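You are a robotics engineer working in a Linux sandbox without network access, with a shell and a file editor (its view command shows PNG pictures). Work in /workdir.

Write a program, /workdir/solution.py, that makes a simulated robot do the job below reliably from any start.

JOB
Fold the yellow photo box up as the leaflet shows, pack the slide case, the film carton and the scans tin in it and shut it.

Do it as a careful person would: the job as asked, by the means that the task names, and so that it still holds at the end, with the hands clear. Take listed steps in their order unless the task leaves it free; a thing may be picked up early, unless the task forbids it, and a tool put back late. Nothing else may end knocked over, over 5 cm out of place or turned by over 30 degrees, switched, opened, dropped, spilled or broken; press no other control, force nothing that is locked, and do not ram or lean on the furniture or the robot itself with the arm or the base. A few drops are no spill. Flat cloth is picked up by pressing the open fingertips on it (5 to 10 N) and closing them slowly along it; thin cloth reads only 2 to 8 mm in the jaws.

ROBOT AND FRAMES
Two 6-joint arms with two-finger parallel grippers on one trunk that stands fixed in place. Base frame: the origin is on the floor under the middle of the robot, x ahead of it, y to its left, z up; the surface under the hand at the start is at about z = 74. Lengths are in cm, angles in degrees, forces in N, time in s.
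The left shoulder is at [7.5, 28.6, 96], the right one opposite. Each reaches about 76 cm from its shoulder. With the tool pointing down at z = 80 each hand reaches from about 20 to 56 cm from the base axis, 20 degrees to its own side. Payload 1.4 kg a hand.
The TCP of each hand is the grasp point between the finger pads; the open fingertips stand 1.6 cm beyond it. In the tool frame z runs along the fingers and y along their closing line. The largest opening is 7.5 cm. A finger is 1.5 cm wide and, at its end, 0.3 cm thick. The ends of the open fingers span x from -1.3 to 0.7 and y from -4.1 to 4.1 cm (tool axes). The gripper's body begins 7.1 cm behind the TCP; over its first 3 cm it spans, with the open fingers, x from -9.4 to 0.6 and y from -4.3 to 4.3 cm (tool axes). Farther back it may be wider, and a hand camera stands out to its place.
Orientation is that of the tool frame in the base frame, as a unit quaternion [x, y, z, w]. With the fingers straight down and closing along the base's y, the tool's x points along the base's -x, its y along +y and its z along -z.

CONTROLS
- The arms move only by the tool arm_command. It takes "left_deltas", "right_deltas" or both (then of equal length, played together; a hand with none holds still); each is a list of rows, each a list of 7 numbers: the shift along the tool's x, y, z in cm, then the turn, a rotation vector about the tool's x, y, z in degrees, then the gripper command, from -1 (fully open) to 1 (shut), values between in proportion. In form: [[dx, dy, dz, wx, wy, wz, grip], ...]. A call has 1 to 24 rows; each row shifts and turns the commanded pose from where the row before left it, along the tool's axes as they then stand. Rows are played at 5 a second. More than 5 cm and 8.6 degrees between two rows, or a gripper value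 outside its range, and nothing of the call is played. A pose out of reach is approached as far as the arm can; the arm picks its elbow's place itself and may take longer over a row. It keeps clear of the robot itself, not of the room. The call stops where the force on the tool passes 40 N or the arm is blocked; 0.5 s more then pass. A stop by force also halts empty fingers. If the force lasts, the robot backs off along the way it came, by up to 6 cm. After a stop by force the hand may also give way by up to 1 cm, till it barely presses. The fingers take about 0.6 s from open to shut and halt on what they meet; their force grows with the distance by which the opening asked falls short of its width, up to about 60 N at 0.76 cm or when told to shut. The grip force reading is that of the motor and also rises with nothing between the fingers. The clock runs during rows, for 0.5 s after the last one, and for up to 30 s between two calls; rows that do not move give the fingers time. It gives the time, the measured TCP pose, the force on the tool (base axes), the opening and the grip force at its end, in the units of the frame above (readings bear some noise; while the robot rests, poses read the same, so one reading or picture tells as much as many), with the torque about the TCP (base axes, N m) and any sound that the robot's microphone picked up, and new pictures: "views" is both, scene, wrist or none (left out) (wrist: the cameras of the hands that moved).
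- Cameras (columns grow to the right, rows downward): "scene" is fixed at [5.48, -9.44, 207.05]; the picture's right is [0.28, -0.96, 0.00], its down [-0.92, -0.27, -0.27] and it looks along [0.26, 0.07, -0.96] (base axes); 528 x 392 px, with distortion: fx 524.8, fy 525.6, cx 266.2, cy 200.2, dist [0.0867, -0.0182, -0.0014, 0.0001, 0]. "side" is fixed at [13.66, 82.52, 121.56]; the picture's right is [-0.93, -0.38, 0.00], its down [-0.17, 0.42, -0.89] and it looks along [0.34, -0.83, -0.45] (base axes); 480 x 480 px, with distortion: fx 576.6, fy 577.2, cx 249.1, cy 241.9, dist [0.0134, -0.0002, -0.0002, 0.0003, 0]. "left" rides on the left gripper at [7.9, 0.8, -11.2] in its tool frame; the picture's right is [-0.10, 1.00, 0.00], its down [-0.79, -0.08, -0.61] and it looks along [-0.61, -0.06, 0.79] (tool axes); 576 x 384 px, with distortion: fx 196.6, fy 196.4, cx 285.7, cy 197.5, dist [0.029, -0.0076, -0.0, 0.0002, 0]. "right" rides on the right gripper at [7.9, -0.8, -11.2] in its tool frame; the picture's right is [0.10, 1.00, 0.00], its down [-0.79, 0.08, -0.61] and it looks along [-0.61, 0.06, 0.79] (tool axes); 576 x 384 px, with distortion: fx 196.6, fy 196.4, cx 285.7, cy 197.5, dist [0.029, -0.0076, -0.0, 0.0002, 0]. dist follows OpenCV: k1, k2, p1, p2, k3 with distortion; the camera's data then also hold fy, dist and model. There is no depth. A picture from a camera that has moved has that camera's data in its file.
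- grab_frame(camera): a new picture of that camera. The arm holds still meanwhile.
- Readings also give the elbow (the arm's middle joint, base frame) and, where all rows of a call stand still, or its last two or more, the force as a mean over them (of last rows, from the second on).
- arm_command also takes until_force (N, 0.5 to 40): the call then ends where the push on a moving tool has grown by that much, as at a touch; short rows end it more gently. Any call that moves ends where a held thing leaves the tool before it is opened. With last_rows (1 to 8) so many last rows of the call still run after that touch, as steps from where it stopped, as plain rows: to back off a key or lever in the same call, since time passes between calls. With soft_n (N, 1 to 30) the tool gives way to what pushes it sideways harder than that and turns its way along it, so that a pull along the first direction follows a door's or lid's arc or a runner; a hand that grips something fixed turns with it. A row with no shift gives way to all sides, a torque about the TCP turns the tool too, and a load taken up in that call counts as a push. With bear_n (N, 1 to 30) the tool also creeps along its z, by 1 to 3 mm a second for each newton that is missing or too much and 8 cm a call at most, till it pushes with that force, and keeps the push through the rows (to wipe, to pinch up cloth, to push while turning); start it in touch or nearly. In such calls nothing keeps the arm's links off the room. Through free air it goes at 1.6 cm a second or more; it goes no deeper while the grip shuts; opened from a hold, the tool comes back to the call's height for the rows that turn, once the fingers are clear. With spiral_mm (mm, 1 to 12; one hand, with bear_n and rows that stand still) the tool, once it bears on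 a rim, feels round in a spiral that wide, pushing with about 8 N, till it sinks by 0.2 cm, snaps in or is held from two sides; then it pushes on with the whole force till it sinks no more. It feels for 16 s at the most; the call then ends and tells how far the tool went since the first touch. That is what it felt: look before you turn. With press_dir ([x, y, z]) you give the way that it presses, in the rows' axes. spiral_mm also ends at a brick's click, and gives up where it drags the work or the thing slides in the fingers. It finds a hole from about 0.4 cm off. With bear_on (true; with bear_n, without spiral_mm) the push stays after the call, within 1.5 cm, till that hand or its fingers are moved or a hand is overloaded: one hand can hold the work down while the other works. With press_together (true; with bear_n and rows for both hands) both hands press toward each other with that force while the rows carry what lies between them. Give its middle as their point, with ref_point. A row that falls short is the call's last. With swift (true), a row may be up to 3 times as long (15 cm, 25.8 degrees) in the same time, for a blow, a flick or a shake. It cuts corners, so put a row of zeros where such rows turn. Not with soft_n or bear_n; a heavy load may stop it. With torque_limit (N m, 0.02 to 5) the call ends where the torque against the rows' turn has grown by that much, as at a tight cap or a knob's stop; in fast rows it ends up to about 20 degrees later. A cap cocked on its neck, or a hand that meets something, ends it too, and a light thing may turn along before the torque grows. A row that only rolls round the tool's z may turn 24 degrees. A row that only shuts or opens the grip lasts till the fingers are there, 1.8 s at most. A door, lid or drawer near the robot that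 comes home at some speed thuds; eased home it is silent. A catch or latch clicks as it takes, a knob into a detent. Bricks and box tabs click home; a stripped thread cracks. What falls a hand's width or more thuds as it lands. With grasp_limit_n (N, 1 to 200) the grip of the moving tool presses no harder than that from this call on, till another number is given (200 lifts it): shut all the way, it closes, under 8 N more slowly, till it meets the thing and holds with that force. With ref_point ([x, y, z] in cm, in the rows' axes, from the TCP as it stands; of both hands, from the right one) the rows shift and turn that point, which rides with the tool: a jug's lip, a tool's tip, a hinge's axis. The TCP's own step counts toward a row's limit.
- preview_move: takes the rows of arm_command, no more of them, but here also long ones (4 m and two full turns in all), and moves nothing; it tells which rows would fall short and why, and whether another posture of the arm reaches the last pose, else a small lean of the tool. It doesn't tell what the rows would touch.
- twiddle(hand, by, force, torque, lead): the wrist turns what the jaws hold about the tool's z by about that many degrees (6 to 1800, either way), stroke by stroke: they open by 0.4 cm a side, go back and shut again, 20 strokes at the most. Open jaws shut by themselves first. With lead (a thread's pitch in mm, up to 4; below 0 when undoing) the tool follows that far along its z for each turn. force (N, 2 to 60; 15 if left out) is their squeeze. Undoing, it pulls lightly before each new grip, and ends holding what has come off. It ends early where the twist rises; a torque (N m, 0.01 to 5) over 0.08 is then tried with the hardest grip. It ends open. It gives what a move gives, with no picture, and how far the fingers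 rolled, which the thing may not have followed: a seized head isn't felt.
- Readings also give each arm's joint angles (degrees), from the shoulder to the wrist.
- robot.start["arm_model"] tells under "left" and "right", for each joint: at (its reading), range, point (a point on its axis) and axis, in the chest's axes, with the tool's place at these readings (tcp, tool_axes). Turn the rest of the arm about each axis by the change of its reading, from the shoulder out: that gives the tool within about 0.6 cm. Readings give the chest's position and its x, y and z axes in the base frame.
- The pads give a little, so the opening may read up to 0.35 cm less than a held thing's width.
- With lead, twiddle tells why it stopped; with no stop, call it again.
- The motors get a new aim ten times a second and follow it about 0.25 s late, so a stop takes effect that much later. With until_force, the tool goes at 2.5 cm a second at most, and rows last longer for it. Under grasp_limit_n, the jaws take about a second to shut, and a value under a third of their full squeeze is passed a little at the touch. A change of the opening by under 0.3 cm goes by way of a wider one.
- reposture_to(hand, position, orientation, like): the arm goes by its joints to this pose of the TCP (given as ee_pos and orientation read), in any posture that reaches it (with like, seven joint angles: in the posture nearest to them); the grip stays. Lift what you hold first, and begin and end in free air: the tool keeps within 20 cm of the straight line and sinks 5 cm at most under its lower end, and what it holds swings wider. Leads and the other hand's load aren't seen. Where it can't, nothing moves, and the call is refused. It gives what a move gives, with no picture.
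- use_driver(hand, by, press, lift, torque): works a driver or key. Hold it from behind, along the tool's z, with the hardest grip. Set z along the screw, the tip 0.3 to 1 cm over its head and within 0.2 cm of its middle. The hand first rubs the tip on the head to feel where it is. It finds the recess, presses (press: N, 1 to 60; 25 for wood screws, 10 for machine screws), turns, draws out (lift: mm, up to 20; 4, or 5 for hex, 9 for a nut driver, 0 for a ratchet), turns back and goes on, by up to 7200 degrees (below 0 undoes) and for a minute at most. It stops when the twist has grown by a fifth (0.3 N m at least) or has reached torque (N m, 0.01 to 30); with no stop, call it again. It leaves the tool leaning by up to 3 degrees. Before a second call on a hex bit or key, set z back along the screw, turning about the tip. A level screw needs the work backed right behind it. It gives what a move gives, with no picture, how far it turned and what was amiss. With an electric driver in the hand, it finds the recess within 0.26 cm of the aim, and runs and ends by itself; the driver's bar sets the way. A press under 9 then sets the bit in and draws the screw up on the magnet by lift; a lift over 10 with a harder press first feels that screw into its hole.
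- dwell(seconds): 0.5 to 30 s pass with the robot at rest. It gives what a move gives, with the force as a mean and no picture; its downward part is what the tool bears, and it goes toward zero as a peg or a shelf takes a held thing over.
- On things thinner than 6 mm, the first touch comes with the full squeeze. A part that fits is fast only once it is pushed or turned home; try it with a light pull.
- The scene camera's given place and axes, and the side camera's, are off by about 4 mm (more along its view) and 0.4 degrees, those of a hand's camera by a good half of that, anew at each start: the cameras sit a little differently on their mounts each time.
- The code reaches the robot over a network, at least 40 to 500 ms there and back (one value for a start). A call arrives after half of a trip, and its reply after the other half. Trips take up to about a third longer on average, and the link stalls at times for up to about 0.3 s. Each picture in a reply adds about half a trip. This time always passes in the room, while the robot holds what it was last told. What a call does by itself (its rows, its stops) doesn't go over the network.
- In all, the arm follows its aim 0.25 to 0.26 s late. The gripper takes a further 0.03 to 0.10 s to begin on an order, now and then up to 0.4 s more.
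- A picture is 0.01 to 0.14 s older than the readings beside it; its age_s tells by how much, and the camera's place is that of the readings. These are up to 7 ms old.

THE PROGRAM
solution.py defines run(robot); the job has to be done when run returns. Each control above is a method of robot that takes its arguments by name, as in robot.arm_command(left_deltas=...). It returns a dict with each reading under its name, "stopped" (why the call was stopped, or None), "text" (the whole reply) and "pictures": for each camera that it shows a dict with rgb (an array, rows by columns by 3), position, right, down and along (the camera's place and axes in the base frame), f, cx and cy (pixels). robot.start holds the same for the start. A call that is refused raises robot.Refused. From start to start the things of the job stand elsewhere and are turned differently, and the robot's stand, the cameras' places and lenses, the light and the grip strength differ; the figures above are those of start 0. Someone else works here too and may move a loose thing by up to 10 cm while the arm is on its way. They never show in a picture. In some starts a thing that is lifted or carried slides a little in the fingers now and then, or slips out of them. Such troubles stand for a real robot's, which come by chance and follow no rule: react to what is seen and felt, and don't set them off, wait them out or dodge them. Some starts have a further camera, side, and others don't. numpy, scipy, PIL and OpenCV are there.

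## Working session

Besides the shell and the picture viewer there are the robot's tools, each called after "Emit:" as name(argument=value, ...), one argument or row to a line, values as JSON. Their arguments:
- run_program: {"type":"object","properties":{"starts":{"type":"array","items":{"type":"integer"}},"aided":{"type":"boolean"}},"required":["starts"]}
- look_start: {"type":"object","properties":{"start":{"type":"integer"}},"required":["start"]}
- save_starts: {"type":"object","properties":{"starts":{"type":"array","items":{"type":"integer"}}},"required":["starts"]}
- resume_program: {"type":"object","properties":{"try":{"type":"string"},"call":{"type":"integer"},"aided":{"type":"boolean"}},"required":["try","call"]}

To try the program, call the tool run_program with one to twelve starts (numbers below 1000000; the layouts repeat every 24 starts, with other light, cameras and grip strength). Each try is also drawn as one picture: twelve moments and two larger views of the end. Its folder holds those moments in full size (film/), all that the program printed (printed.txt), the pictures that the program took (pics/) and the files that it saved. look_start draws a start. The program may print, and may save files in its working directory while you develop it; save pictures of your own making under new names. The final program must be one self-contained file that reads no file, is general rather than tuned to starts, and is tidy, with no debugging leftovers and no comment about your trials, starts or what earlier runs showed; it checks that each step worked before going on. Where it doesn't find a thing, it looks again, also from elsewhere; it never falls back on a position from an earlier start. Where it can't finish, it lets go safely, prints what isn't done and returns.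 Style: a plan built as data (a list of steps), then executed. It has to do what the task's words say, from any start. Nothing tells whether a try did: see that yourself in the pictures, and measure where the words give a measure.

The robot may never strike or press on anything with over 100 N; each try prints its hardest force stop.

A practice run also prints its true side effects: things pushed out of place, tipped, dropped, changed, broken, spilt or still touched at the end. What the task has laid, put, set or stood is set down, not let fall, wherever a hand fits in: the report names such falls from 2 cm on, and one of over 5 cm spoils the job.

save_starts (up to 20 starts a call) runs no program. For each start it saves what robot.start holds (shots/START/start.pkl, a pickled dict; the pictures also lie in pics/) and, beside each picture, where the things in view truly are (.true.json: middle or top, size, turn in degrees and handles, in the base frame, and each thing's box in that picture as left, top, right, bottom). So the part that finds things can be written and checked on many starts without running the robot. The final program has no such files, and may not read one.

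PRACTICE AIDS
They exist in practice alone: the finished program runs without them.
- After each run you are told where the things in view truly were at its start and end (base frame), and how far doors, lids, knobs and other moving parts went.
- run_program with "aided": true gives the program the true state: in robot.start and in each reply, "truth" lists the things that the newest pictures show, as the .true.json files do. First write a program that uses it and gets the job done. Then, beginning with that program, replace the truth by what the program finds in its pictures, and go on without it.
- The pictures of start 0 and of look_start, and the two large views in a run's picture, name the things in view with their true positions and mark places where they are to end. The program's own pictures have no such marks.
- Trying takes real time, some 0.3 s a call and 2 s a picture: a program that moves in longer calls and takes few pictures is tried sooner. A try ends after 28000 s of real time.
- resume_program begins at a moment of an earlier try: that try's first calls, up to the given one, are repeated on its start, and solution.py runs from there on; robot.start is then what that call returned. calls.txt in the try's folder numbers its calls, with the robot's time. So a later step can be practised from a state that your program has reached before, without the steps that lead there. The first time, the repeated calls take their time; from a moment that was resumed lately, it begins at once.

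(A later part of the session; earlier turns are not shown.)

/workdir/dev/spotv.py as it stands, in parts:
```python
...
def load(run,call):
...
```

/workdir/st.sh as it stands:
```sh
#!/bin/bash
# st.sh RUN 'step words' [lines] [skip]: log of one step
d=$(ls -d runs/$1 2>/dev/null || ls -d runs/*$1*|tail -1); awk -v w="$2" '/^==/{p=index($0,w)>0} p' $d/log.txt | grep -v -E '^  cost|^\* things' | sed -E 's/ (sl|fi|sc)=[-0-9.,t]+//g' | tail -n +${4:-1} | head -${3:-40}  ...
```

```bash
cd /workdir && cat src/f_plan.py
```

```text
# ---------------------------------------------------------------- choosing how to stand the hands
DOWN = np.diag([-1.0, 1.0, -1.0])
INNER, MIDDLE, OUTER = -1, 0, 1
LEANS = np.arange(-36, 37, 9)
PARK = {hand: joints_for(hand, np.array([25, 43.0 * s, 97]), DOWN)[0] for hand, s in HANDS.items()}


class Room:
    """What the arms have to keep clear of; slack lets them come that much nearer."""

    def __init__(self, arms, points, slack=0.0):
        self.arms, self.tree, self.slack = arms, cKDTree(points), slack

    def gap(self, spheres):
        near = self.tree.query(spheres, distance_upper_bound=9)[0] + self.slack
        body = slice(0, len(ARM_SHAPE))
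        above = (spheres[..., body, 2] - RADII[body] - TABLE).min(-1)
        return np.minimum(np.minimum((near - RADII).min(-1), above), np.minimum(trunk_gap(spheres) - 0.7, 5))

    def opening(self, p, R):
        """How far the jaws may be open on their way down to each of some poses at one spot, with nothing under or between them."""
        points = self.tree.data[norm((self.tree.data - p.reshape(-1, 3).mean(0))[:, :2]) < 14]
        x, y, z = np.moveaxis((np.vstack([points, points - 2.5 * Z]) - p[..., None, :]) @ R, -1, 0)
        back = TIP + 0.3 - z
        beside = (back > 0) & (back < 8.5) & (x < 1.1) & (x > -1.7 - 1.1 * back)
        return np.where(beside, 2 * (abs(y) - 0.6 - 0.15 * back), OPEN).min(-1, initial=OPEN)


def postures(hand, p, R, gaps, costs, room):
    """Of several ways through poses, those that the hand can take, the cheapest first: numbers, costs and spheres."""
    q = joints_for(hand, p, R)[0]
    cost = np.where((abs(np.diff(q, axis=1)) < 120).all((1, 2)), costs + room.arms.unease(hand, p, R), np.inf)
    fit = np.argsort(cost)[:min(np.isfinite(cost).sum(), 4000 // p.shape[1])]
    if not len(fit):
        return fit, cost[fit], None
    spheres = arm_spheres(hand, q[fit], gaps)
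    clear = room.gap(spheres).min(1)
    cost = cost[fit] + np.where(clear > 0.5, np.maximum(2 - clear, 0) ** 2, np.inf)
    order = np.argsort(cost)[:np.isfinite(cost).sum()]
    return fit[order], cost[order], spheres[order]


def choose(p, R, gaps, costs, room, holds=None, hands=HANDS):
    """Picks a hand and one of several ways through poses; holds gives the other hand's postures to hold the card.

    Gives (cost, hand, which way, the working arm's spheres, which hold).
    """
    best = (np.inf, None, None, None, None)
    for hand in hands:
        numbers, cost, spheres = postures(hand, p, R, gaps, costs, room)
        grips = None
        for k, i in enumerate(numbers[:14]):
            if cost[k] >= best[0]:
                break
            if holds is None:
                best = (cost[k], hand, i, spheres[k], None)
                break
            grips = grips or holds(OTHER[hand])
            way_in = joints_for(hand, p[i, 0] + 3 * Z, R[i, 0])[0] - np.outer([9, 20, 34], np.eye(6)[0])
            swept = np.vstack([spheres[k, ::-1 - len(gaps) // 9], arm_spheres(hand, way_in, gaps[0])])
            hopeful = np.flatnonzero(cost[k] + grips[1][:900] < best[0])
            for which in (slice(0, None, 9), slice(2, None, 4), slice(None)):
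                if len(hopeful):
                    clear = arms_gap(grips[2][hopeful, 0], swept, which)
                    total = cost[k] + grips[1][hopeful] + np.where(clear > 3, np.maximum(5 - clear, 0) ** 2 / 2, np.inf)
                    order = np.argsort(total)[:min((total < best[0]).sum(), 900 if which.start == 0 else 120)]
                    hopeful, total = hopeful[order], total[order]
            if len(hopeful):
                best = (total[0], hand, i, spheres[k], grips[0][hopeful[0]])
    return best


class Holds:
    """Tool poses (box frame) that keep the box in place, and their costs.

    With them go the opening, the panels touched, any push that is not straight down, and the way off the card.
    """

    def __init__(self, spots, R, contact, costs, gap=0.0, touched=(), push=None, away=Z):
        self.p, self.R = spots - R @ contact, R
        self.costs, self.gap, self.touched, self.push, self.away = costs, gap, touched, push, np.array(away)

    def poses(self, box, which=slice(None)):
        return box[0] + apply(box[1], self.p[which]), box[1] @ self.R[which]


FRONT = family('front wall') + ['left front ear', 'right front ear']


def tip_holds(spots):
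    """The shut fingertips press on one of the spots (x, y, cost)."""
    tilts = np.vstack([[0, 0], grid([14, 26, 36], np.arange(0, 360, 45))])
    options = grid(np.arange(len(spots)), np.arange(len(tilts)), np.arange(0, 360, 30)).astype(int)
    spot, (tilt, way) = spots[options[:, 0]], tilts[options[:, 1]].T
    R = turn(np.c_[cosd(way), sind(way), 0 * way], tilt) @ turn(Z, options[:, 2]) @ DOWN
    slant = np.degrees(np.arccos(unit(R @ (TCP + TIP * Z)) @ -Z))
    costs, steep = spot[:, 2] + (slant / 22) ** 2 + (tilt / 35) ** 2, slant < 38
    return Holds(spot[steep] * [1, 1, 0] + CARD * Z, R[steep], TIP * Z, costs[steep])


def ear_holds():
    """The slanting edges of the open fingers press on both back ears."""
    tilts = np.array([28.0, 33, 38])
    return Holds(np.array([0, 7.7, 5.4]), turn(X, -tilts) @ turn(Z, 90) @ DOWN, np.array([-3.1, 0, -0.5]),
                 ((tilts - 35) / 8) ** 2, OPEN, ['left back ear', 'right back ear'])


def rim_holds():
    """The shut fingertips lean on the top of the front wall, the wrist well out."""
    x, tilt, lean, twist = grid([-4, 0, 4], [32, 38], [-20, -10, 0, 10, 20], [0, 90, 180]).T
    R = turn(X, tilt) @ turn(Y, lean) @ DOWN @ turn(Z, twist)
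    spots = np.outer(x, X) + [0, -7.2, WALL + CARD] + R @ (0.9 * X) * (twist == 90)[:, None]
    return Holds(spots, R, TIP * Z, (lean / 20) ** 2 + (x / 6) ** 2 + (twist != 90) / 2, 0.0, FRONT, [0, 4.5, -15])


def foremost(R):
    """The corner of the shut fingertips that lies farthest toward the lid, in the box's axes from the tips' middle."""
    corners = grid([-1.1, 0.6], [-0.3, 0.3], 0) @ R.T
    return corners[corners[:, 1].argmax()]


def stop_holds():
    """The shut fingertips stand against the outside of the front wall, below the way of the flap."""
    tilt, twist = grid([33, 40, 47], [0, 30, 50, 70]).T
    R = turn(X, tilt) @ DOWN @ turn(Z, twist)
    spots = np.array([[0, -7.8, 4.6] - foremost(each) for each in R])
    return Holds(spots, R, TIP * Z, ((tilt - 37) / 12) ** 2 + ((twist - 60) / 60) ** 2, 0.0, FRONT, [0, 0.8, 0], [0, -0.75, 0.65])


class Stroke:
    """The work of one hand about a panel's hinge, while the other may take one of some holds.

    A way is (along, out, up, roll, gap, finger): the place of the inner or outer fingertip, or of
    the point between them, from the hinge; how far the wrist leans in over the hinge; the opening.
    A seventh number leans the hand along the hinge.
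    A stance is (shift along the hinge, lean along it, extra roll, turn of the tool about its own z).
    Later lists angles that the card will take during the stroke; alone lists ways that follow when the other hand has let go.
    """

    def __init__(self, hinge, ways, stances, touched, holds=None, later=(), hands=HANDS, alone=()):
        panel = PANELS[hinge]
        self.origin, self.axes = panel.hinge * [1, 1, 0], np.column_stack([panel.axis, panel.out, Z])
        self.ways, self.stances, self.touched = np.array(ways, float), stances, touched
        self.holds, self.later, self.hands, self.alone = holds, later, hands, alone
        self.costs = ((stances[:, :3] / [5, 22, 14]) ** 2).sum(1)
        self.costs -= self.costs.min()
        self.hand = self.stance = None
        self.press, self.lift = np.array([18.0, 21.0]), 0.0

    def poses(self, box, ways, stance=None):
        """Tool positions, orientations and the fingertip's places in the room."""
        shift, lean, roll, twist = np.moveaxis((self.stance if stance is None else stance)[..., None], -2, 0)
        ways = np.atleast_2d(ways)
        R = self.axes @ turn(X, ways[:, 3] + roll) @ turn(Y, lean + ways[:, 6:].sum(1)) @ DOWN
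        tips = self.origin + (ways[:, :3] + shift[..., None] * X) @ self.axes.T
        p = tips - apply(R @ turn(Z, (twist + 90) % 180 - 90), TIP * Z + (ways[:, 4] * ways[:, 5] / 2)[:, None] * Y)
        return box[0] + apply(box[1], p), box[1] @ (R @ turn(Z, twist)), box[0] + apply(box[1], tips)

    def way_of(self, box, pose, gap, finger):
        """The way that the tool is at."""
        axes, R = box[1] @ self.axes, pose[1] @ turn(Z, -self.stance[3])
        tip = pose[0] + R @ turn(Z, (self.stance[3] + 90) % 180 - 90) @ [0, gap * finger / 2, TIP]
        tip = (tip - box[0] - box[1] @ self.origin) @ axes - self.stance[0] * X
        closing = R[:, 1] @ axes
        return np.array([*tip, heading(closing[1:]) - self.stance[2], gap, finger])

    def adopt(self, box, hand, R):
        """Takes the orientation that a hand already has as the stance."""
        roll, lean, twist = Rotation.from_matrix((box[1] @ self.axes).T @ R @ DOWN).as_euler('XYZ', degrees=True)
        self.hand, self.stance = hand, np.array([0, lean, roll, -twist])

    def feet(self):
        """The points of the box frame that need the table under them."""
        low = self.ways[(self.ways[:, 2] < 0.5) & (self.ways[:, 3] < 5)]
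        outer = low[:, :3] + np.outer(low[:, 4] + 0.7, Y)
        return np.vstack([0.85 * PANELS['base'].corners, 12 * Y, self.origin + outer @ self.axes.T])

    def stance_costs(self, box):
        """The cost of each stance; where ways follow alone, the right hand has to reach those too."""
        if not len(self.alone):
            return self.costs
        return self.costs + strain(joints_for('right', *self.poses(box, self.alone, self.stances)[:2])[1].min(-1))

    def rough_costs(self, places):
        """How hard the stroke is with the box at each of many places, by the joints' limits and the trunk alone."""
        box, plain = frame(places[:, None, None]), self.stances[:, 0] == abs(self.stances[:, 0]).min()
        p, R, _ = self.poses(box, self.ways[np.unique(np.linspace(0, len(self.ways) - 1, 4).round().astype(int))], self.stances[plain])
        bulk = p[..., None, :] + np.array([[8.6, 0, -12.1], [-8.6, 0, -9], [-4.4, 0, -18]]) @ transposed(R)
        best, by_trunk = np.full(len(places), np.inf), ((bulk[..., 0] < 21) & (bulk[..., 2] < 91)).any(-1)
        for hand in self.hands:
            cost = (strain(np.where(by_trunk, 0, joints_for(hand, p, R)[1]).min(2)) + self.stance_costs(box)[..., plain]).min(1)
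            if self.holds and self.holds.touched:
                margin = joints_for(OTHER[hand], *self.holds.poses(box))[1][:, 0]
                cost += (strain(margin) + self.holds.costs).min(1)
            best = np.minimum(best, cost)
        return best


# ---------------------------------------------------------------- the ways of the fingers
def polar(radius, angle, outside=0.0):
    """(out, up) of a point on a panel folded to this angle, or so far outside its middle plane."""
    return np.array([radius * cosd(angle) + outside * sind(angle), CARD / 2 + radius * sind(angle) - outside * cosd(angle)])


def pinch_ways(width, angle, roll, most=135):
    """The inner fingertip bears on the card inside the crease; the outer pad takes the panel's edge up.

    Gives the ways from the open set-down to the full roll, the panel's angle at the end, and the
    opening that keeps it from being folded farther than most.
    """
    foot = np.clip(width * cosd(angle) + 0.8 - OPEN, max(-0.8 - angle / 13, -3.2), -0.8)
    level = min(angle / 6 - 4, 0)
    rolls = np.linspace(level, roll, 5)
    rise = (width * sind(angle - level) + foot * sind(level) - foot * sind(rolls)) / width
    ahead = np.interp(np.degrees(np.arcsin(np.clip(rise, -1, 1))), [0, 32, 50], [0, 32, 90])
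    gaps = np.r_[min(width * cosd(angle) + 1.2 - foot, OPEN), width * cosd(ahead) - foot * cosd(rolls)]
    shut = max(width * cosd(most - 45) - foot * cosd(45), 0.5)
    ways = [[0, foot, CARD, r, max(gap, shut), INNER] for r, gap in zip([level, *rolls], gaps)]
    return np.array(ways), min(roll + ahead[-1], most), shut


def sprung_back(angle):
    """Where a crease comes to rest after it was folded this far."""
    return max(0.58 * angle - 8, 0.4 * angle)


def fold_stroke(name, enough):
    first, last = (pinch_ways(span(name), angle, 45)[0] for angle in (0, min(enough, 50)))
    ways = np.vstack([first[0] + [0, 0, 7, 0, 0, 0], first[[0, 3, 5]], last[[0, 3, 5]]])
    stances = grid([-1.5, 0, 1.5], LEANS, [0], [0, 180])
    if 'side' in name:   # the gripper's rail has to stay above the ears
        stances = stances[stances[:, 1] * cosd(stances[:, 3]) < 20]
    return Stroke(name, ways, stances, family(name))


def tuck_stroke(name, upright=82):
    """The outer pad takes the ear round by its far end, nearly onto the side wall, and lets it back."""
    side = PANELS[name].parent
    end = PANELS[name].out @ PANELS[side].axis
    path = [(4.9, 1.2, 1.5), (4.8, 3.0, 1.5), (4.0, 4.1, 1.6), (2.2, 4.4, 1.8), (0.3, 4.3, 1.8), (-1.7, 3.8, 1.9),
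            (-3.2, 2.4, 2.1), (-3.6, 0.6, 2.3), (-2.8, 3.0, 2.4), (0.4, 4.2, 3.0), (1.4, 4.2, 7)]
    ways = ([[end * 12.2, polar(5.2, upright)[0] + 3.0, height, -6, 6.5, OUTER] for height in (7.5, 1.5)] +
            [[end * (7.33 + beyond), *polar(height, upright, -inward), -6, 4.5, OUTER] for beyond, inward, height in path])
    spots = np.c_[grid([-4.5, 0, 4.5], [2, 5, 10]), np.tile([0, 0, 0.8], 3)] * [1, -PANELS[name].out[1], 1]
    return Stroke(side, ways, grid([0], [-14, 0, 14], [-6, 0], 90 - 90 * end + np.arange(-30, 31, 15)), [name, side], tip_holds(spots))


def nudge_stroke(side):
    """The outer pad nudges a side wall upright."""
    ways = [[0, out, up, -4, 5.5, OUTER] for out, up in ((3.7, 8), (3.7, 3.9), (-0.1, 3.9), (2, 4.2), (2, 8))]
    spots = np.c_[grid([-4.5, 0, 4.5], [-4, 0, 4, 10]), np.tile([0, 0, 0, 0.5], 3)]
    return Stroke(side, ways, grid([-3, 0, 3], LEANS, [-8, 0], [0, 180]), family(side), tip_holds(spots))


def front_ways(states):
    """The inner fingertip hooks the inner wall near its edge and takes the three front panels through states.

    A state gives their angles, the fingertip's distance from the inner wall's crease, the roll and the opening.
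    Gives the ways and the pushes that the creases need along them.
    """
    ways, pushes = [], []
    for wall, top, inner, touch, roll, gap in states:
        angle = wall + top + inner
        edge = polar(5.32, wall) + polar(0.67, wall + top) + polar(5.09, angle) - 2 * polar(0, 0)
        lying = max(angle, 105 + roll)
        ways.append([0, *(edge + polar(touch - 5.09, lying, np.interp(angle, [130, 200], [0.45, 0.15])) - polar(0, 0)), roll, gap, INNER])
        pushes.append([0, -2.5 * sind(lying), 2.5 * min(cosd(lying), 0)])
    return np.array(ways), np.array(pushes)


RAISING = [(0, 1, 21, 3.6, -42, 0), (2, 5, 32, 3.6, -42, 0), (8, 9, 40, 3.6, -42, 0), (21, 11, 43, 3.6, -42, 0),
           (45, 11, 44, 3.6, -40, 0), (68, 11, 44, 3.6, -35, 0), (82, 12, 46, 3.6, -30, 0)]
ROLLING = [(48, 2, 24, 3.4, -35, 6), (68, 9, 38, 3.5, -32, 6), (86, 12, 46, 3.6, -26, 6), (90, 17, 66, 3.6, -17, 6),
           (90, 22, 92, 3.6, -8, 5.4)]
DRAGGING = np.array([[0, out, up, roll, gap, INNER]
                     for out, up, roll, gap in ((-3.5, 4.2, -5, 4.2), (-3.5, 3.1, 0, 3.7), (-3.0, 2.2, 0, 3.2), (-2.2, 1.7, 0, 2.4))])
RESUMING = np.array([[0, out, up, roll, gap, OUTER] for out, up, roll, gap in (
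    (7, 6, -35, OPEN), (4.5, 2.6, -35, OPEN), (2.4, 2.8, -35, OPEN), (0.2, 3.3, -33, OPEN), (0.3, 3.6, -18, 5.8))])
# With the front wall in the jaws the hand leans along it, until the gripper's rail bears on the wall top.
TAMPING = np.array([[0, -0.33, up, 0, 1.0, MIDDLE, lean] for up, lean in ((1.7, 0), (1.7, -21), (1.6, -25))])
RAIL = np.array([-12.2, 0, 3.9])    # from the fingertips
FRONT_STANCES = grid([-1.5, 0, 1.5], LEANS, [-8, 0, 8], [0, 180])


def raise_stroke():
    before = [[0, 13.0, height, -42, 0, INNER] for height in (6, 0.8)]
    spots = np.c_[grid([-4.5, 0, 4.5], [0, 4]), [0.4, 0.6, 0, 0.2, 0.4, 0.6]]
    return Stroke('front wall', np.vstack([before, front_ways(RAISING)[0]]), FRONT_STANCES, family('front wall'), tip_holds(spots))


def roll_stroke():
    ways = front_ways(ROLLING)[0]
    before = ways[0] + [[0, 2.5, 3, 0, 0, 0], [0, 2, 0, 0, 0, 0]]
    ways = np.pad(np.vstack([before, ways, DRAGGING[0]]), [(0, 0), (0, 1)])
    return Stroke('front wall', ways, grid([5.3], [0], [0], [180]), FRONT, ear_holds(), hands=['right'], alone=TAMPING[[0, 2]])


def tamp_stroke():
    ways = np.vstack([[0, 0, 9, 0, 4, MIDDLE, 0], TAMPING[0] + [0, 0, 0, 0, 2.5, 0, 0], TAMPING[2]])
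    return Stroke('front wall', ways, grid([5.3], [0], [0], [180]), FRONT, hands=['right'])


def lid_point(wall, lid, along, outside):
    """(out, up) from the back wall's hinge of a point so far along the lid."""
    return polar(WALL, wall) + polar(along, wall + lid, outside) - polar(0, 0)


LIFTING = [(0, 0, -33), (22, 1, -10), (44, 2, 12), (64, 3, 27), (80, 5, 30), (93, 6, 31)]


def lift_stroke():
    """The jaws hold the left wing while the back wall and the lid go through states (wall, lid, roll)."""
    ways = np.array([[-7.9, *(lid_point(wall, lid, 6.8, -3.0) + TIP * np.array([sind(roll), -cosd(roll)])), roll, 3.5, MIDDLE]
                     for wall, lid, roll in LIFTING])
    later = [{'back wall': wall, 'lid': lid} for wall, lid, _ in LIFTING[3:]]
    return Stroke('back wall', np.vstack([ways[0] + [0, 3.5, 5.5, 0, 0, 0], ways]), grid([0], [0], [-6, 0, 6], [87]),
                  family('back wall'), rim_holds(), later)


def lid_ways(states, reach=None):
    """The shut fingertips push the lid from behind through states (wall, lid); gives the ways and the pushes.

    With a reach they go straight down, so far ahead of the back wall.
    """
    ways = [[0, *(lid_point(wall, lid, (reach + 0.45) / sind(lid) if reach else 5.5, CARD / 2) + [0.4, -0.3]), -38, 0, MIDDLE] for wall, lid in states]
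    pushes = [[0, -(1.5 + lid / 30) * sind(wall + lid) - 1.5 * (lid < 45), (1.5 + lid / 30) * cosd(wall + lid)] for wall, lid in states]
    return np.array(ways), np.array(pushes)


SHUTTING = [(50, 5), (70, 15), (88, 27), (90, 38), (90, 47), (90, 55)]


def shut_ways(wall, lid):
    """The fingertips come in behind the card and push until the lid is ajar; gives the ways and the pushes.

    A lid that is bent already would bring its wings down on the back ears, so then the back wall itself is pushed first.
    """
    if lid < 30:
        behind = [lid_point(wall, lid, 14.25, 0) + polar(along, 52, 3) for along in (4, -6)]
        ways, pushes = lid_ways(SHUTTING)
    else:
        behind = [(9, 11), polar(4.8, wall, 2.5)]
        spots = [polar(4.4, angle, 0.6) for angle in (wall, 74, 92)] + [lid_point(90, 55, along, 0.1) + [0.4, -0.3] for along in (0.6, 2.2, 4, 5.5)]
        ways, pushes = [[0, *spot, -38, 0, MIDDLE] for spot in spots], np.tile([0, -3, 0], (len(spots), 1))
    return np.vstack([[[0, *spot, -38, 0, MIDDLE] for spot in behind], ways]), np.vstack([np.zeros((2, 3)), pushes])


def shut_stroke(wall=37, lid=0):
    ways = np.vstack([shut_ways(wall, lid)[0][[0, 1, 2, 5]], lid_ways([(90, 65), (90, 90)])[0]])
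    later = [{'back wall': wall, 'lid': lid} for wall, lid in ((88, 27), (90, 50), (90, 65))]
    return Stroke('back wall', ways, grid([-1.5, 0, 1.5], [-16, -8, 0, 8, 16], [-5, 0, 5], [270]), family('back wall'), stop_holds(), later)


def press_stroke():
    way = lid_ways([(90, 90)])[0][0]
    return Stroke('back wall', [way + [0, 0, 6, 0, 0, 0], way], grid([0], [-16, 0, 16], [5, 20, 38], [270]), PANELS)


def pack_stroke():
    """The right hand reaches down into each quarter of the box."""
    ways = [[x, y - 7.65, up, 0, 5, MIDDLE] for x, y, up in ((-3.3, -2.5, 1), (3.3, 2.5, 1), (3.3, 2.5, 8))]
    return Stroke('back wall', ways, grid([0], [-20, -10, 0, 10], [-20, -10, 0, 10], [0, 90, 180, 270]), PANELS, hands=['right'])


def carry_stroke(side, angle):
    """The jaws take a raised side wall."""
    out, up = polar(3.0, angle)
    ways = [[0, out, height, np.clip(angle - 90, -8, 0), 4.5, MIDDLE] for height in (7.5, up)]
    return Stroke(side, ways, grid([-4, 0, 4], LEANS, [-8, 0, 8], [0, 180]), family(side))


def grasps(thing):
    """Tool poses in the thing's frame that hold it between the pads, how far askew each is, and their costs."""
    askew = [0] if thing.round else np.array([-1, 0, 1]) * (OPEN - thing.size[1]) * 7
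    yaw, skew, tilt = grid(np.arange(0, 360, 30 if thing.round else 180), askew, np.arange(-48, 49, 8)).T
    R = turn(Z, yaw + skew) @ turn(Y, tilt) @ DOWN
    lowest = np.minimum(R @ [0.7, 0, TIP], R @ [-1.3, 0, TIP])[:, 2]
    p = np.c_[(R @ [0.3, 0, -1.0])[:, :2], max(thing.size[2] - 2.1, 0.5) - lowest]
    return p, R, skew, (tilt / 28) ** 2 + 2.0 * (skew != 0)
```

```bash
cd /workdir && for d in runs/05[0-7]_start*; do awk -v d=$(basename $d) '/^==/{s=$0; sub(/ call.*/,"",s)} /!stopped/{r=$0; sub(/.*!stopped[^:]*: /,"",r); r=substr(r,1,48); gsub(/[0-9]+/,"",r); print s " :: " r}' $d/log.txt; done | sed -E 's/(left|right) (side|wing|front|back)/\2/' | sort | uniq -c | sort -rn; ls -d runs/05[0-7]_start* | wc -l; grep -h RECOVER runs/05[2-7]_start*/log.txt | sort | uniq -c | sort -rn
```

```text
     23 == fold the side up :: the arm was blocked (arm near the robot's body);
     22 == fold the wing up :: the force on the tool passed its limit at  N (
     17 == roll the inner wall over the ears :: the held thing left the tool; the commanded pose
     11 == fold the side up :: the force on the tool passed its limit at  N (
      6 == fold the wing up :: the arm was blocked; the commanded pose is now t
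      4 == fold the wing up :: the arm was blocked (arm near the robot's body);
      3 == fold the front wall up :: the force on the tool passed its limit at  N (
      1 == pack the slide case :: the held thing left the tool; the commanded pose
      1 == fold the side up :: the held thing left the tool; the commanded pose
      1 == fold the side up :: the arm was blocked; the commanded pose is now t
      1 == fold the side up :: the arm was blocked (hand on the robot's body); 
      1 == fold the side up :: the arm was blocked (hand on something outside);
32
     11 * RECOVER ['the right side does not stand upright']
      5 * RECOVER ['the left side does not stay up']
      4 * RECOVER ['the tabs of the inner wall have not clicked in']
      3 * RECOVER ['the slide case slipped out of the jaws']
      3 * RECOVER ['the slide case is not alone in the jaws']
      2 * RECOVER ['the lid does not stay shut']
      2 * RECOVER ['the box was not seen']
      1 * RECOVER ['the slide case is not where it was']
      1 * RECOVER ['the right side does not stay up']
      1 * RECOVER ['the left back ear does not stay in']
      1 * RECOVER ['the front wall did not come up']
      1 * RECOVER ['the flap does not stay up']
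      1 * RECOVER ['the film carton is not alone in the jaws']
```

```bash
cd /workdir && grep -c "blocked" runs/05[0-7]_start*/log.txt | grep -v ':0'; grep -H "blocked (" runs/05[0-7]_start*/log.txt | cut -c1-150 | sed 's/log.txt//; s/runs.//' | head -40
```

```text
runs/052_start49/log.txt:1
runs/052_start52/log.txt:1
runs/052_start53/log.txt:1
runs/052_start63/log.txt:1
runs/052_start69/log.txt:1
runs/053_start78/log.txt:13
runs/053_start89/log.txt:4
runs/053_start91/log.txt:12
runs/053_start95/log.txt:1
runs/057_start104/log.txt:1
052_start63/:106 l a-0.3 I[-3.1 1.0] O[-2.1 1.9] r44 F[-1 1 6] g1.3 !stopped in row 15 (left hand): the arm was blocked (hand on something
053_start78/:85 l a2.5 I[2.4 0.9] O[9.6 3.1] r17 F[1 2 1] g7.5 !stopped in row 13 (left hand): the arm was blocked (arm near the robot's b
053_start78/:97 l a-0.1 I[0.6 1.5] O[7.7 4.0] r19 F[1 1 -0] g7.5 !stopped in row 10 (left hand): the arm was blocked (arm near the robot's
053_start78/:104 l a0.4 I[2.0 1.9] O[8.2 6.1] r34 F[2 2 1] g7.5 !stopped in row 5 (left hand): the arm was blocked (arm near the robot's b
053_start78/:113 l a0.4 I[2.5 2.1] O[9.2 5.4] r26 F[1 2 1] g7.5 !stopped in row 2 (left hand): the arm was blocked (hand on the robot's bo
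053_start78/:123 l a0.4 I[1.2 1.0] O[8.0 4.0] r24 F[1 2 1] g7.5 !stopped in row 7 (left hand): the arm was blocked (arm near the robot's b
053_start78/:156 l a2.6 I[2.4 1.0] O[9.5 3.2] r17 F[1 1 1] g7.5 !stopped in row 13 (left hand): the arm was blocked (arm near the robot's 
053_start78/:178 l a-0.1 I[1.4 1.4] O[8.5 3.9] r20 F[2 1 2] g7.5 !stopped in row 9 (left hand): the arm was blocked (arm near the robot's 
053_start78/:191 l a-0.4 I[1.3 1.7] O[8.6 3.6] r15 F[0 2 1] g7.5 !stopped in row 9 (left hand): the arm was blocked (arm near the robot's 
053_start78/:414 l a-0.3 I[1.8 2.0] O[9.1 3.8] r14 F[0 2 1] g7.5 !stopped in row 9 (left hand): the arm was blocked (arm near the robot's 
053_start78/:420 l a0.0 I[0.8 1.7] O[8.1 3.6] r15 F[-1 2 1] g7.5 !stopped in row 12 (left hand): the arm was blocked (arm near the robot's
053_start78/:428 l a-0.2 I[0.9 2.0] O[8.1 3.6] r12 F[-0 1 0] g7.5 !stopped in row 10 (left hand): the arm was blocked (arm near the robot'
053_start78/:435 l a-0.4 I[0.9 2.1] O[8.2 3.7] r13 F[-0 1 1] g7.5 !stopped in row 14 (left hand): the arm was blocked (arm near the robot'
053_start89/:99 l a-0.0 I[2.1 1.5] O[9.1 4.0] r20 F[1 1 2] g7.5 !stopped in row 9 (left hand): the arm was blocked (arm near the robot's b
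053_start89/:104 l a0.1 I[1.1 1.8] O[8.4 3.7] r15 F[1 2 1] g7.5 !stopped in row 12 (left hand): the arm was blocked (arm near the robot's 
053_start89/:111 l a0.1 I[1.2 1.8] O[8.4 3.8] r15 F[1 0 0] g7.5 !stopped in row 9 (left hand): the arm was blocked (arm near the robot's b
053_start89/:117 l a0.2 I[1.4 1.8] O[8.7 3.8] r16 F[1 2 1] g7.5 !stopped in row 10 (left hand): the arm was blocked (arm near the robot's 
053_start91/:126 l a2.9 I[2.9 0.6] O[10.1 3.0] r19 F[1 2 2] g7.5 !stopped in row 12 (left hand): the arm was blocked (arm near the robot's
053_start91/:132 l a0.3 I[0.6 2.1] O[7.9 3.8] r13 F[1 2 1] g7.5 !stopped in row 12 (left hand): the arm was blocked (arm near the robot's 
053_start91/:138 l a0.1 I[0.8 1.8] O[8.0 3.8] r16 F[-0 3 0] g7.5 !stopped in row 11 (left hand): the arm was blocked (arm near the robot's
053_start91/:144 l a0.1 I[0.5 1.6] O[8.0 2.6] r7 F[2 2 0] g7.5 !stopped in row 5 (left hand): the arm was blocked (arm near the robot's bo
053_start91/:151 l a0.3 I[0.9 1.5] O[7.9 4.1] r21 F[-0 3 2] g7.5 !stopped in row 8 (left hand): the arm was blocked (arm near the robot's 
053_start91/:157 l a0.1 I[0.5 1.9] O[7.7 3.8] r14 F[-0 1 1] g7.5 !stopped in row 10 (left hand): the arm was blocked (arm near the robot's
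053_start91/:190 l a2.6 I[2.8 0.7] O[10.0 2.8] r17 F[1 2 1] g7.5 !stopped in row 13 (left hand): the arm was blocked (arm near the robot's
053_start91/:196 l a0.2 I[0.5 2.1] O[7.9 3.4] r11 F[-0 2 1] g7.5 !stopped in row 13 (left hand): the arm was blocked (arm near the robot's
053_start91/:202 l a0.1 I[1.1 1.9] O[8.4 3.8] r15 F[1 2 1] g7.5 !stopped in row 12 (left hand): the arm was blocked (arm near the robot's 
053_start91/:209 l a0.0 I[1.6 1.5] O[8.6 4.4] r22 F[0 2 -0] g7.5 !stopped in row 8 (left hand): the arm was blocked (arm near the robot's 
053_start91/:215 l a-0.3 I[1.7 1.8] O[8.6 4.7] r22 F[1 2 2] g7.5 !stopped in row 8 (left hand): the arm was blocked (arm near the robot's 
053_start91/:230 l a0.3 I[1.3 1.9] O[8.5 3.8] r15 F[0 2 1] g7.5 !stopped in row 10 (left hand): the arm was blocked (arm near the robot's 
```

```bash
cd /workdir && for s in 78 89 91; do echo "### $s"; grep -E '^(==|\* (place|carried|RECOVER|box)|  stance)' runs/053_start$s/log.txt | awk '/inner wall/{exit}{print}' | cut -c1-120; done; W=150 ./st.sh 053_start91 'left side up' 200 | grep -A42 -m1 '^12[0-2] '
```

```text
### 78
* box [30.1 -3.8 16.6] leaflet [54.0 5.7 1.8] edge [20, 18, 16] 4s
== fold the right side up call 7 t=3
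  stance right [  0.   0.   0. 180.] 
== fold the left side up call 49 t=85 RS=87 RFE=-11 RBE=-11
* place [37 6 5] 7s
  stance left [0. 0. 0. 0.] 
* carried [36.6 6.4 5.8]
  stance left [ -1.5  18.    0.  180. ] 
* RECOVER ['the left side does not stay up']
* place [37 6 5] 6s
  stance left [0. 0. 0. 0.] 
* carried [36.7 5.7 5.7]
  stance left [ -1.5  18.    0.  180. ] 
* RECOVER ['the left side does not stay up']
* place [37 6 5] 6s
  stance left [0. 0. 0. 0.] 
* carried [36.7 5.9 5.5]
  stance right [ -1.5 -36.    0.    0. ] 
### 89
* box [33.2 4.6 -7.6] leaflet [59.7 12.3 -3.6] edge [20, 18, 18] 4s
== fold the right side up call 7 t=3
  stance left [ 0. -9.  0.  0.] 
== fold the left side up call 44 t=77 RS=85 RFE=-6 RBE=-6
* place [37 6 0] 9s
  stance left [0. 0. 0. 0.] 
* carried [36.9 5.9 0.0]
  stance left [  0.  27.   0. 180.] 
* RECOVER ['the left side does not stay up']
  stance right [  0. -27.   0.   0.] 
### 91
* box [30.5 26.9 -19.6] leaflet [54.7 31.3 16.0] edge [16, 14, 12] 4s
== fold the right side up call 7 t=4
  stance left [  0.  -9.   0. 180.] 
== fold the left side up call 61 t=120 RS=84
* place [37 4 0] 9s
* RECOVER ['the slide case is not where it was']
* place [37 4 0] 9s
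  stance left [0. 0. 0. 0.] 
* carried [37.3 3.4 0.1]
  stance left [  0.  27.   0. 180.] 
* RECOVER ['the left side does not stay up']
* place [37 4 0] 7s
  stance left [0. 0. 0. 0.] 
* carried [36.8 3.4 -0.0]
  stance left [  0.  27.   0. 180.] 
* RECOVER ['the left side does not stay up']
  stance right [  0. -27.   0.   0.] 
120 l a0.1 I[1.2 2.4] O[8.7 2.5] r1 F[-2 -1 -0] g7.5 B=36.3,5.1,-2
121 look left moved [-0.8 0.7 -1.0] err [-0.5 0.1 0.8] 139 LS:17>4(0) 
122 l a0.2 I[-0.9 1.1] O[6.6 0.7] r-3 F[0 0 2] g7.5 
123 l a-0.1 I[-1.2 0.8] O[6.3 0.3] r-4 F[1 -0 2] g7.5 
124 l a-0.1 I[-1.0 0.6] O[6.4 0.2] r-3 F[3 1 14] g7.5 
125 l a0.3 I[0.3 0.2] O[5.8 0.1] r-1 F[-3 -1 11] g5.5 !left hand out of reach, approached as far as the arm can: row 4 (row 4: the arm would meet the 
126 l a2.9 I[2.9 0.6] O[10.1 3.0] r19 F[1 2 2] g7.5 !stopped in row 12 (left hand): the arm was blocked (arm near the robot's body); the commanded pos
128 look left moved [-1.9 1.1 -2.1] err [-0.4 0.2 0.7] 139 LS:17>2(0) 
129 l a0.8 I[0.1 0.8] O[7.6 1.8] r8 F[-1 -2 -0] g7.5 !left hand out of reach, approached as far as the arm can: row 3 (row 3: the arm would meet the r
130 l a0.4 I[-0.6 0.8] O[6.9 1.2] r2 F[-1 -1 -2] g7.5 !left hand out of reach, approached as far as the arm can: row 2 (row 2: the arm would meet the 
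131 l a0.4 I[0.3 0.9] O[6.0 1.1] r2 F[-1 -2 -2] g5.7 !left hand out of reach, approached as far as the arm can: row 1 (row 1: the arm would meet the r
132 l a0.3 I[0.6 2.1] O[7.9 3.8] r13 F[1 2 1] g7.5 !stopped in row 12 (left hand): the arm was blocked (arm near the robot's body); the commanded pose
134 look left moved [-0.1 0.1 0.0] err [-0.5 0.2 0.7] 124 LS:16>2(0) 
135 l a0.3 I[0.3 1.6] O[7.7 2.6] r8 F[-1 -1 -1] g7.5 !left hand out of reach, approached as far as the arm can: row 2 (row 2: the arm would meet the r
136 l a0.3 I[0.1 1.6] O[7.5 2.6] r7 F[-1 -4 -1] g7.5 !left hand out of reach, approached as far as the arm can: row 1 (row 1: the arm would meet the r
137 l a0.3 I[0.5 1.7] O[7.0 2.5] r7 F[-0 -2 -1] g6.6 !left hand out of reach, approached as far as the arm can: row 1 (row 1: the arm would meet the r
138 l a0.1 I[0.8 1.8] O[8.0 3.8] r16 F[-0 3 0] g7.5 !stopped in row 11 (left hand): the arm was blocked (arm near the robot's body); the commanded pos
140 look left moved [-0.0 -0.0 0.0] err [-0.5 0.2 0.7] 121 LS:16>2(0) 
141 l a0.2 I[0.4 1.5] O[7.8 2.5] r8 F[-1 -2 -0] g7.5 !left hand out of reach, approached as far as the arm can: row 2 (row 2: the arm would meet the r
142 l a0.1 I[0.1 1.5] O[7.5 2.4] r7 F[-1 -3 -1] g7.5 !left hand out of reach, approached as far as the arm can: row 1 (row 1: the arm would meet the r
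143 l a0.2 I[0.9 1.6] O[6.7 2.4] r7 F[0 -0 -2] g5.8 !left hand out of reach, approached as far as the arm can: row 1 (row 1: the arm would meet the ro
144 l a0.1 I[0.5 1.6] O[8.0 2.6] r7 F[2 2 0] g7.5 !stopped in row 5 (left hand): the arm was blocked (arm near the robot's body); the commanded pose i
146 look left moved [-0.1 -0.1 -0.2] err [-0.6 0.2 0.6] 142 LS:16>2(0) 
147 l a0.1 I[0.2 1.6] O[7.6 2.5] r6 F[-0 2 0] g7.5 !left hand out of reach, approached as far as the arm can: row 2 (row 2: the arm would meet the rob
148 l a0.1 I[0.0 1.2] O[7.5 1.6] r3 F[1 -1 2] g7.5 !left hand out of reach, approached as far as the arm can: row 3 (row 3: the arm would meet the rob
149 l a0.2 I[-0.5 1.2] O[4.2 0.8] r-4 F[0 0 1] g4.6 
150 l a1.1 I[0.7 1.5] O[1.4 1.8] r24 F[1 3 1] g0.8 
151 l a0.3 I[0.9 1.5] O[7.9 4.1] r21 F[-0 3 2] g7.5 !stopped in row 8 (left hand): the arm was blocked (arm near the robot's body); the commanded pose
152 look left moved [-0.0 0.1 -0.0] err [-0.6 0.2 0.6] 129 LS:16>2(0) 
153 l a0.3 I[1.2 1.5] O[8.5 3.4] r15 F[-1 -2 -1] g7.5 !left hand out of reach, approached as far as the arm can: row 2 (row 2: the arm would meet the 
154 l a0.3 I[1.0 1.4] O[8.3 3.1] r14 F[-1 -2 -1] g7.5 !left hand out of reach, approached as far as the arm can: row 1 (row 1: the arm would meet the 
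155 l a0.5 I[-0.1 1.1] O[4.6 0.8] r-3 F[-1 -2 -1] g4.8 
156 l a1.6 I[0.2 1.3] O[0.9 1.6] r22 F[1 3 0] g0.7 
157 l a0.1 I[0.5 1.9] O[7.7 3.8] r14 F[-0 1 1] g7.5 !stopped in row 10 (left hand): the arm was blocked (arm near the robot's body); the commanded pos
158 look left moved [0.0 -0.0 -0.0] err [-0.6 0.2 0.5] 130 LS:16>2(0) 
* RECOVER ['the left side does not stay up']
159 l [-13.3 0.3 2.9] F[-3 1 1] g7.5 
160 l [-13.0 0.1 10.5] F[-0 0 -1] g7.5 
161 r [-7.7 -33.0 6.7] F[-0 0 -0] g6.9 
162 r [-7.6 -32.8 14.6] F[0 -1 -2] g6.9 
165 look scene moved [0.2 0.2 -0.1] err [-0.3 0.4 0.4] 395 
* place [37 4 0] 7s
  stance left [0. 0. 0. 0.] 
```

```bash
cd /workdir && diff src_053/b_arm.py src/b_arm.py; diff src_053/f_plan.py src/f_plan.py; diff src_053/e_arms.py src/e_arms.py; grep -h "would meet" runs/053_start91/log.txt | head -3 | cut -c1-400; grep -l "would meet" runs/0[45]*/log.txt | xargs grep -c "would meet"; cat dev/tap.py | head -60
```

```text
90a91,93
> BEAM = np.array([0, 0, 82.7]), np.array([16.2, 43.7, 3.7])   # the robot's cross beam: middle and half size
> 
> 
92,93c95,96
<     """Clearance between an arm and the robot's own cross beam."""
<     out = np.stack([spheres[..., 0] - 16.2, abs(spheres[..., 1]) - 43.7, abs(spheres[..., 2] - 82.7) - 3.7], -1)
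---
>     """Clearance between an arm and the cross beam."""
>     out = abs(spheres - BEAM[0]) - BEAM[1]
230c230,233
<     return Stroke(name, ways, grid([-1.5, 0, 1.5], LEANS, [0], [0, 180]), family(name))
---
>     stances = grid([-1.5, 0, 1.5], LEANS, [0], [0, 180])
>     if 'side' in name:   # the gripper's rail has to stay above the ears
>         stances = stances[stances[:, 1] * cosd(stances[:, 3]) < 20]
>     return Stroke(name, ways, stances, family(name))
125 l a0.3 I[0.3 0.2] O[5.8 0.1] r-1 F[-3 -1 11] g5.5 !left hand out of reach, approached as far as the arm can: row 4 (row 4: the arm would meet the robot's body; s B=36.2,5.2,-2
129 l a0.8 I[0.1 0.8] O[7.6 1.8] r8 F[-1 -2 -0] g7.5 !left hand out of reach, approached as far as the arm can: row 3 (row 3: the arm would meet the robot's body; s 
130 l a0.4 I[-0.6 0.8] O[6.9 1.2] r2 F[-1 -1 -2] g7.5 !left hand out of reach, approached as far as the arm can: row 2 (row 2: the arm would meet the robot's body; s 
runs/044_start21/log.txt:1
runs/046_start12/log.txt:1
runs/048_start27/log.txt:1
runs/049_start30/log.txt:18
runs/049_start35/log.txt:3
runs/049_start43/log.txt:1
runs/052_start69/log.txt:1
runs/053_start78/log.txt:29
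runs/053_start89/log.txt:21
runs/053_start91/log.txt:28

# ======== development tap (not part of the final program)
import pickle,time as _time
np.set_printoptions(suppress=True,precision=2,linewidth=200)
LOG=open('log.txt','w')
def log(*a): print(*a,file=LOG,flush=True)
SHORT={'left side':'LS','right side':'RS','left front ear':'LFE','right front ear':'RFE','left back ear':'LBE','right back ear':'RBE','front wall':'FW','wall top':'WT','inner wall':'IW','back wall':'BW','lid':'LID','flap':'FLAP','left wing':'LW','right wing':'RW'}
def things(r):
    t=r.get('truth') or []
    if isinstance(t,dict): t=t['things']
    return {x['name'].replace('yellow photo box ','').replace('lid wing','wing').replace('lid flap','flap'):x for x in t}
def f1(v): return '['+' '.join(f'{x:.1f}' for x in v)+']'
def f2(v): return '['+' '.join(f'{x:.2f}' for x in v)+']'
class Tap:
    def __init__(s,robot):
        s.r=robot; s.start=robot.start; s.Refused=robot.Refused; s.n=0; s.rec=[]; s.T=things(robot.start); s.shown={}; s.t0=_time.time(); s.hook=None; s.keep(('start',{}),robot.start)
    def keep(s,call,r):
        s.rec.append((call,{k:({c:{a:b for a,b in p.items() if a!='rgb'} for c,p in v.items()} if k=='pictures' else v) for k,v in r.items()}))
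        if s.n%10==0: s.save()
    def save(s): pickle.dump(s.rec,open('rec.pkl','wb'))
    def changes(s):
        now={SHORT[n]:f"{s.T[n]['now']:.0f}".replace('-0','0') for n in SHORT if n in s.T}
        b=s.T.get('yellow photo box')
        if b: now['B']=f"{b['centre'][0]},{b['centre'][1]},{b['yaw']:.0f}"+(f",z{b['centre'][2]}" if abs(b['centre'][2]-74.1)>.15 else '')+(f",t{b['tilt']}" if b['tilt'] else '')
        for n in ('slide case','film carton','scans tin'):
            t=s.T.get(n)
            if t: now[n[:2]]=','.join(f'{v:.1f}' for v in t['centre'])+f",{t['yaw']:.0f}"+(f",t{t['tilt']}" if t['tilt'] else '')
        out=' '.join(f'{k}={v}' for k,v in now.items() if s.shown.get(k,'0')!=v); s.shown=now; return out
    def __getattr__(s,name):
        def call(**k):
            s.n+=1
            try: r=getattr(s.r,name)(**k)
            except s.Refused as e: log(s.n,'REFUSED',name,e); raise
            s.T.update(things(r)); s.keep((name,k),r)
            if s.hook: s.hook(name,k,r)
            return r
        return call
```

```bash
cd /workdir && cat kin.py | sed -n '/def capsules/,$p' | head -70; python3 - <<'E'
import pickle
rec=pickle.load(open('runs/053_start91/rec.pkl','rb'))
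for n in (125,129,137):
    print(rec[n][1]['text'][:700]); print('--')
E
```

```text
time_s: 267.6
left_ee_pos: [24.4, 5.7, 75.97]
left_orientation: [0.692, 0.684, -0.149, 0.175]
left_contact_force: [0.6, -2.9, 11.4]
left_wrist_torque: [-0.08, -0.35, 0.0]
left_finger_gap: 5.51
left_grip_force: 3.5
left_joint angles: [49.5, 19.7, 0.0, 141.3, -3.0, 74.6, -38.1]
left_elbow: [13.09, 21.7, 120.88]
left hand out of reach, approached as far as the arm can: row 4 (row 4: the arm would meet the robot's body; short by 0.9 cm and 2.0 degrees)
right_ee_pos: [24.62, -26.87, 82.15]
right_orientation: [0.73, -0.682, -0.009, 0.04]
right_contact_force: [-0.2, 0.6, -0.4]
right_wrist_torque: [0.01, 0.0, 0.0]
right_finger_gap: 4.86
right_grip_force: 0.1
right_joint angles: [23.1, 1.5, 0.0, 143.
--
time_s: 274.6
left_ee_pos: [21.85, 7.63, 77.02]
left_orientation: [0.684, 0.697, -0.188, 0.105]
left_contact_force: [2.4, -1.0, -0.1]
left_wrist_torque: [0.02, 0.08, -0.03]
left_finger_gap: 7.51
left_grip_force: 0.1
left_joint angles: [47.7, 16.9, 0.0, 140.0, 9.2, 69.2, -38.7]
left_elbow: [12.5, 22.79, 121.29]
left hand out of reach, approached as far as the arm can: row 3 (row 3: the arm would meet the robot's body; short by 0.5 cm and 5.0 degrees)
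right_ee_pos: [24.63, -26.87, 82.15]
right_orientation: [0.73, -0.682, -0.008, 0.04]
right_contact_force: [-0.1, 0.0, 0.8]
right_wrist_torque: [0.01, 0.02, -0.02]
right_finger_gap: 4.86
right_grip_force: 0.0
right_joint angles: [23.1, 1.5, 0.0, 1
--
time_s: 286.8
left_ee_pos: [21.96, 7.29, 77.79]
left_orientation: [0.69, 0.683, -0.204, 0.125]
left_contact_force: [2.0, -0.5, -0.7]
left_wrist_torque: [0.01, 0.02, 0.03]
left_finger_gap: 6.59
left_grip_force: 0.0
left_joint angles: [47.0, 14.7, 0.0, 141.2, 8.1, 67.1, -40.4]
left_elbow: [11.91, 23.59, 121.5]
left hand out of reach, approached as far as the arm can: row 1 (row 1: the arm would meet the robot's body; short by 0.5 cm and 2.0 degrees)
right_ee_pos: [24.62, -26.87, 82.15]
right_orientation: [0.73, -0.682, -0.008, 0.04]
right_contact_force: [-0.7, -0.1, -0.4]
right_wrist_torque: [0.01, -0.03, 0.02]
right_finger_gap: 4.86
right_grip_force: 0.0
right_joint angles: [23.1, 1.4, 0.0, 1
--cat: kin.py: No such file or directory
```

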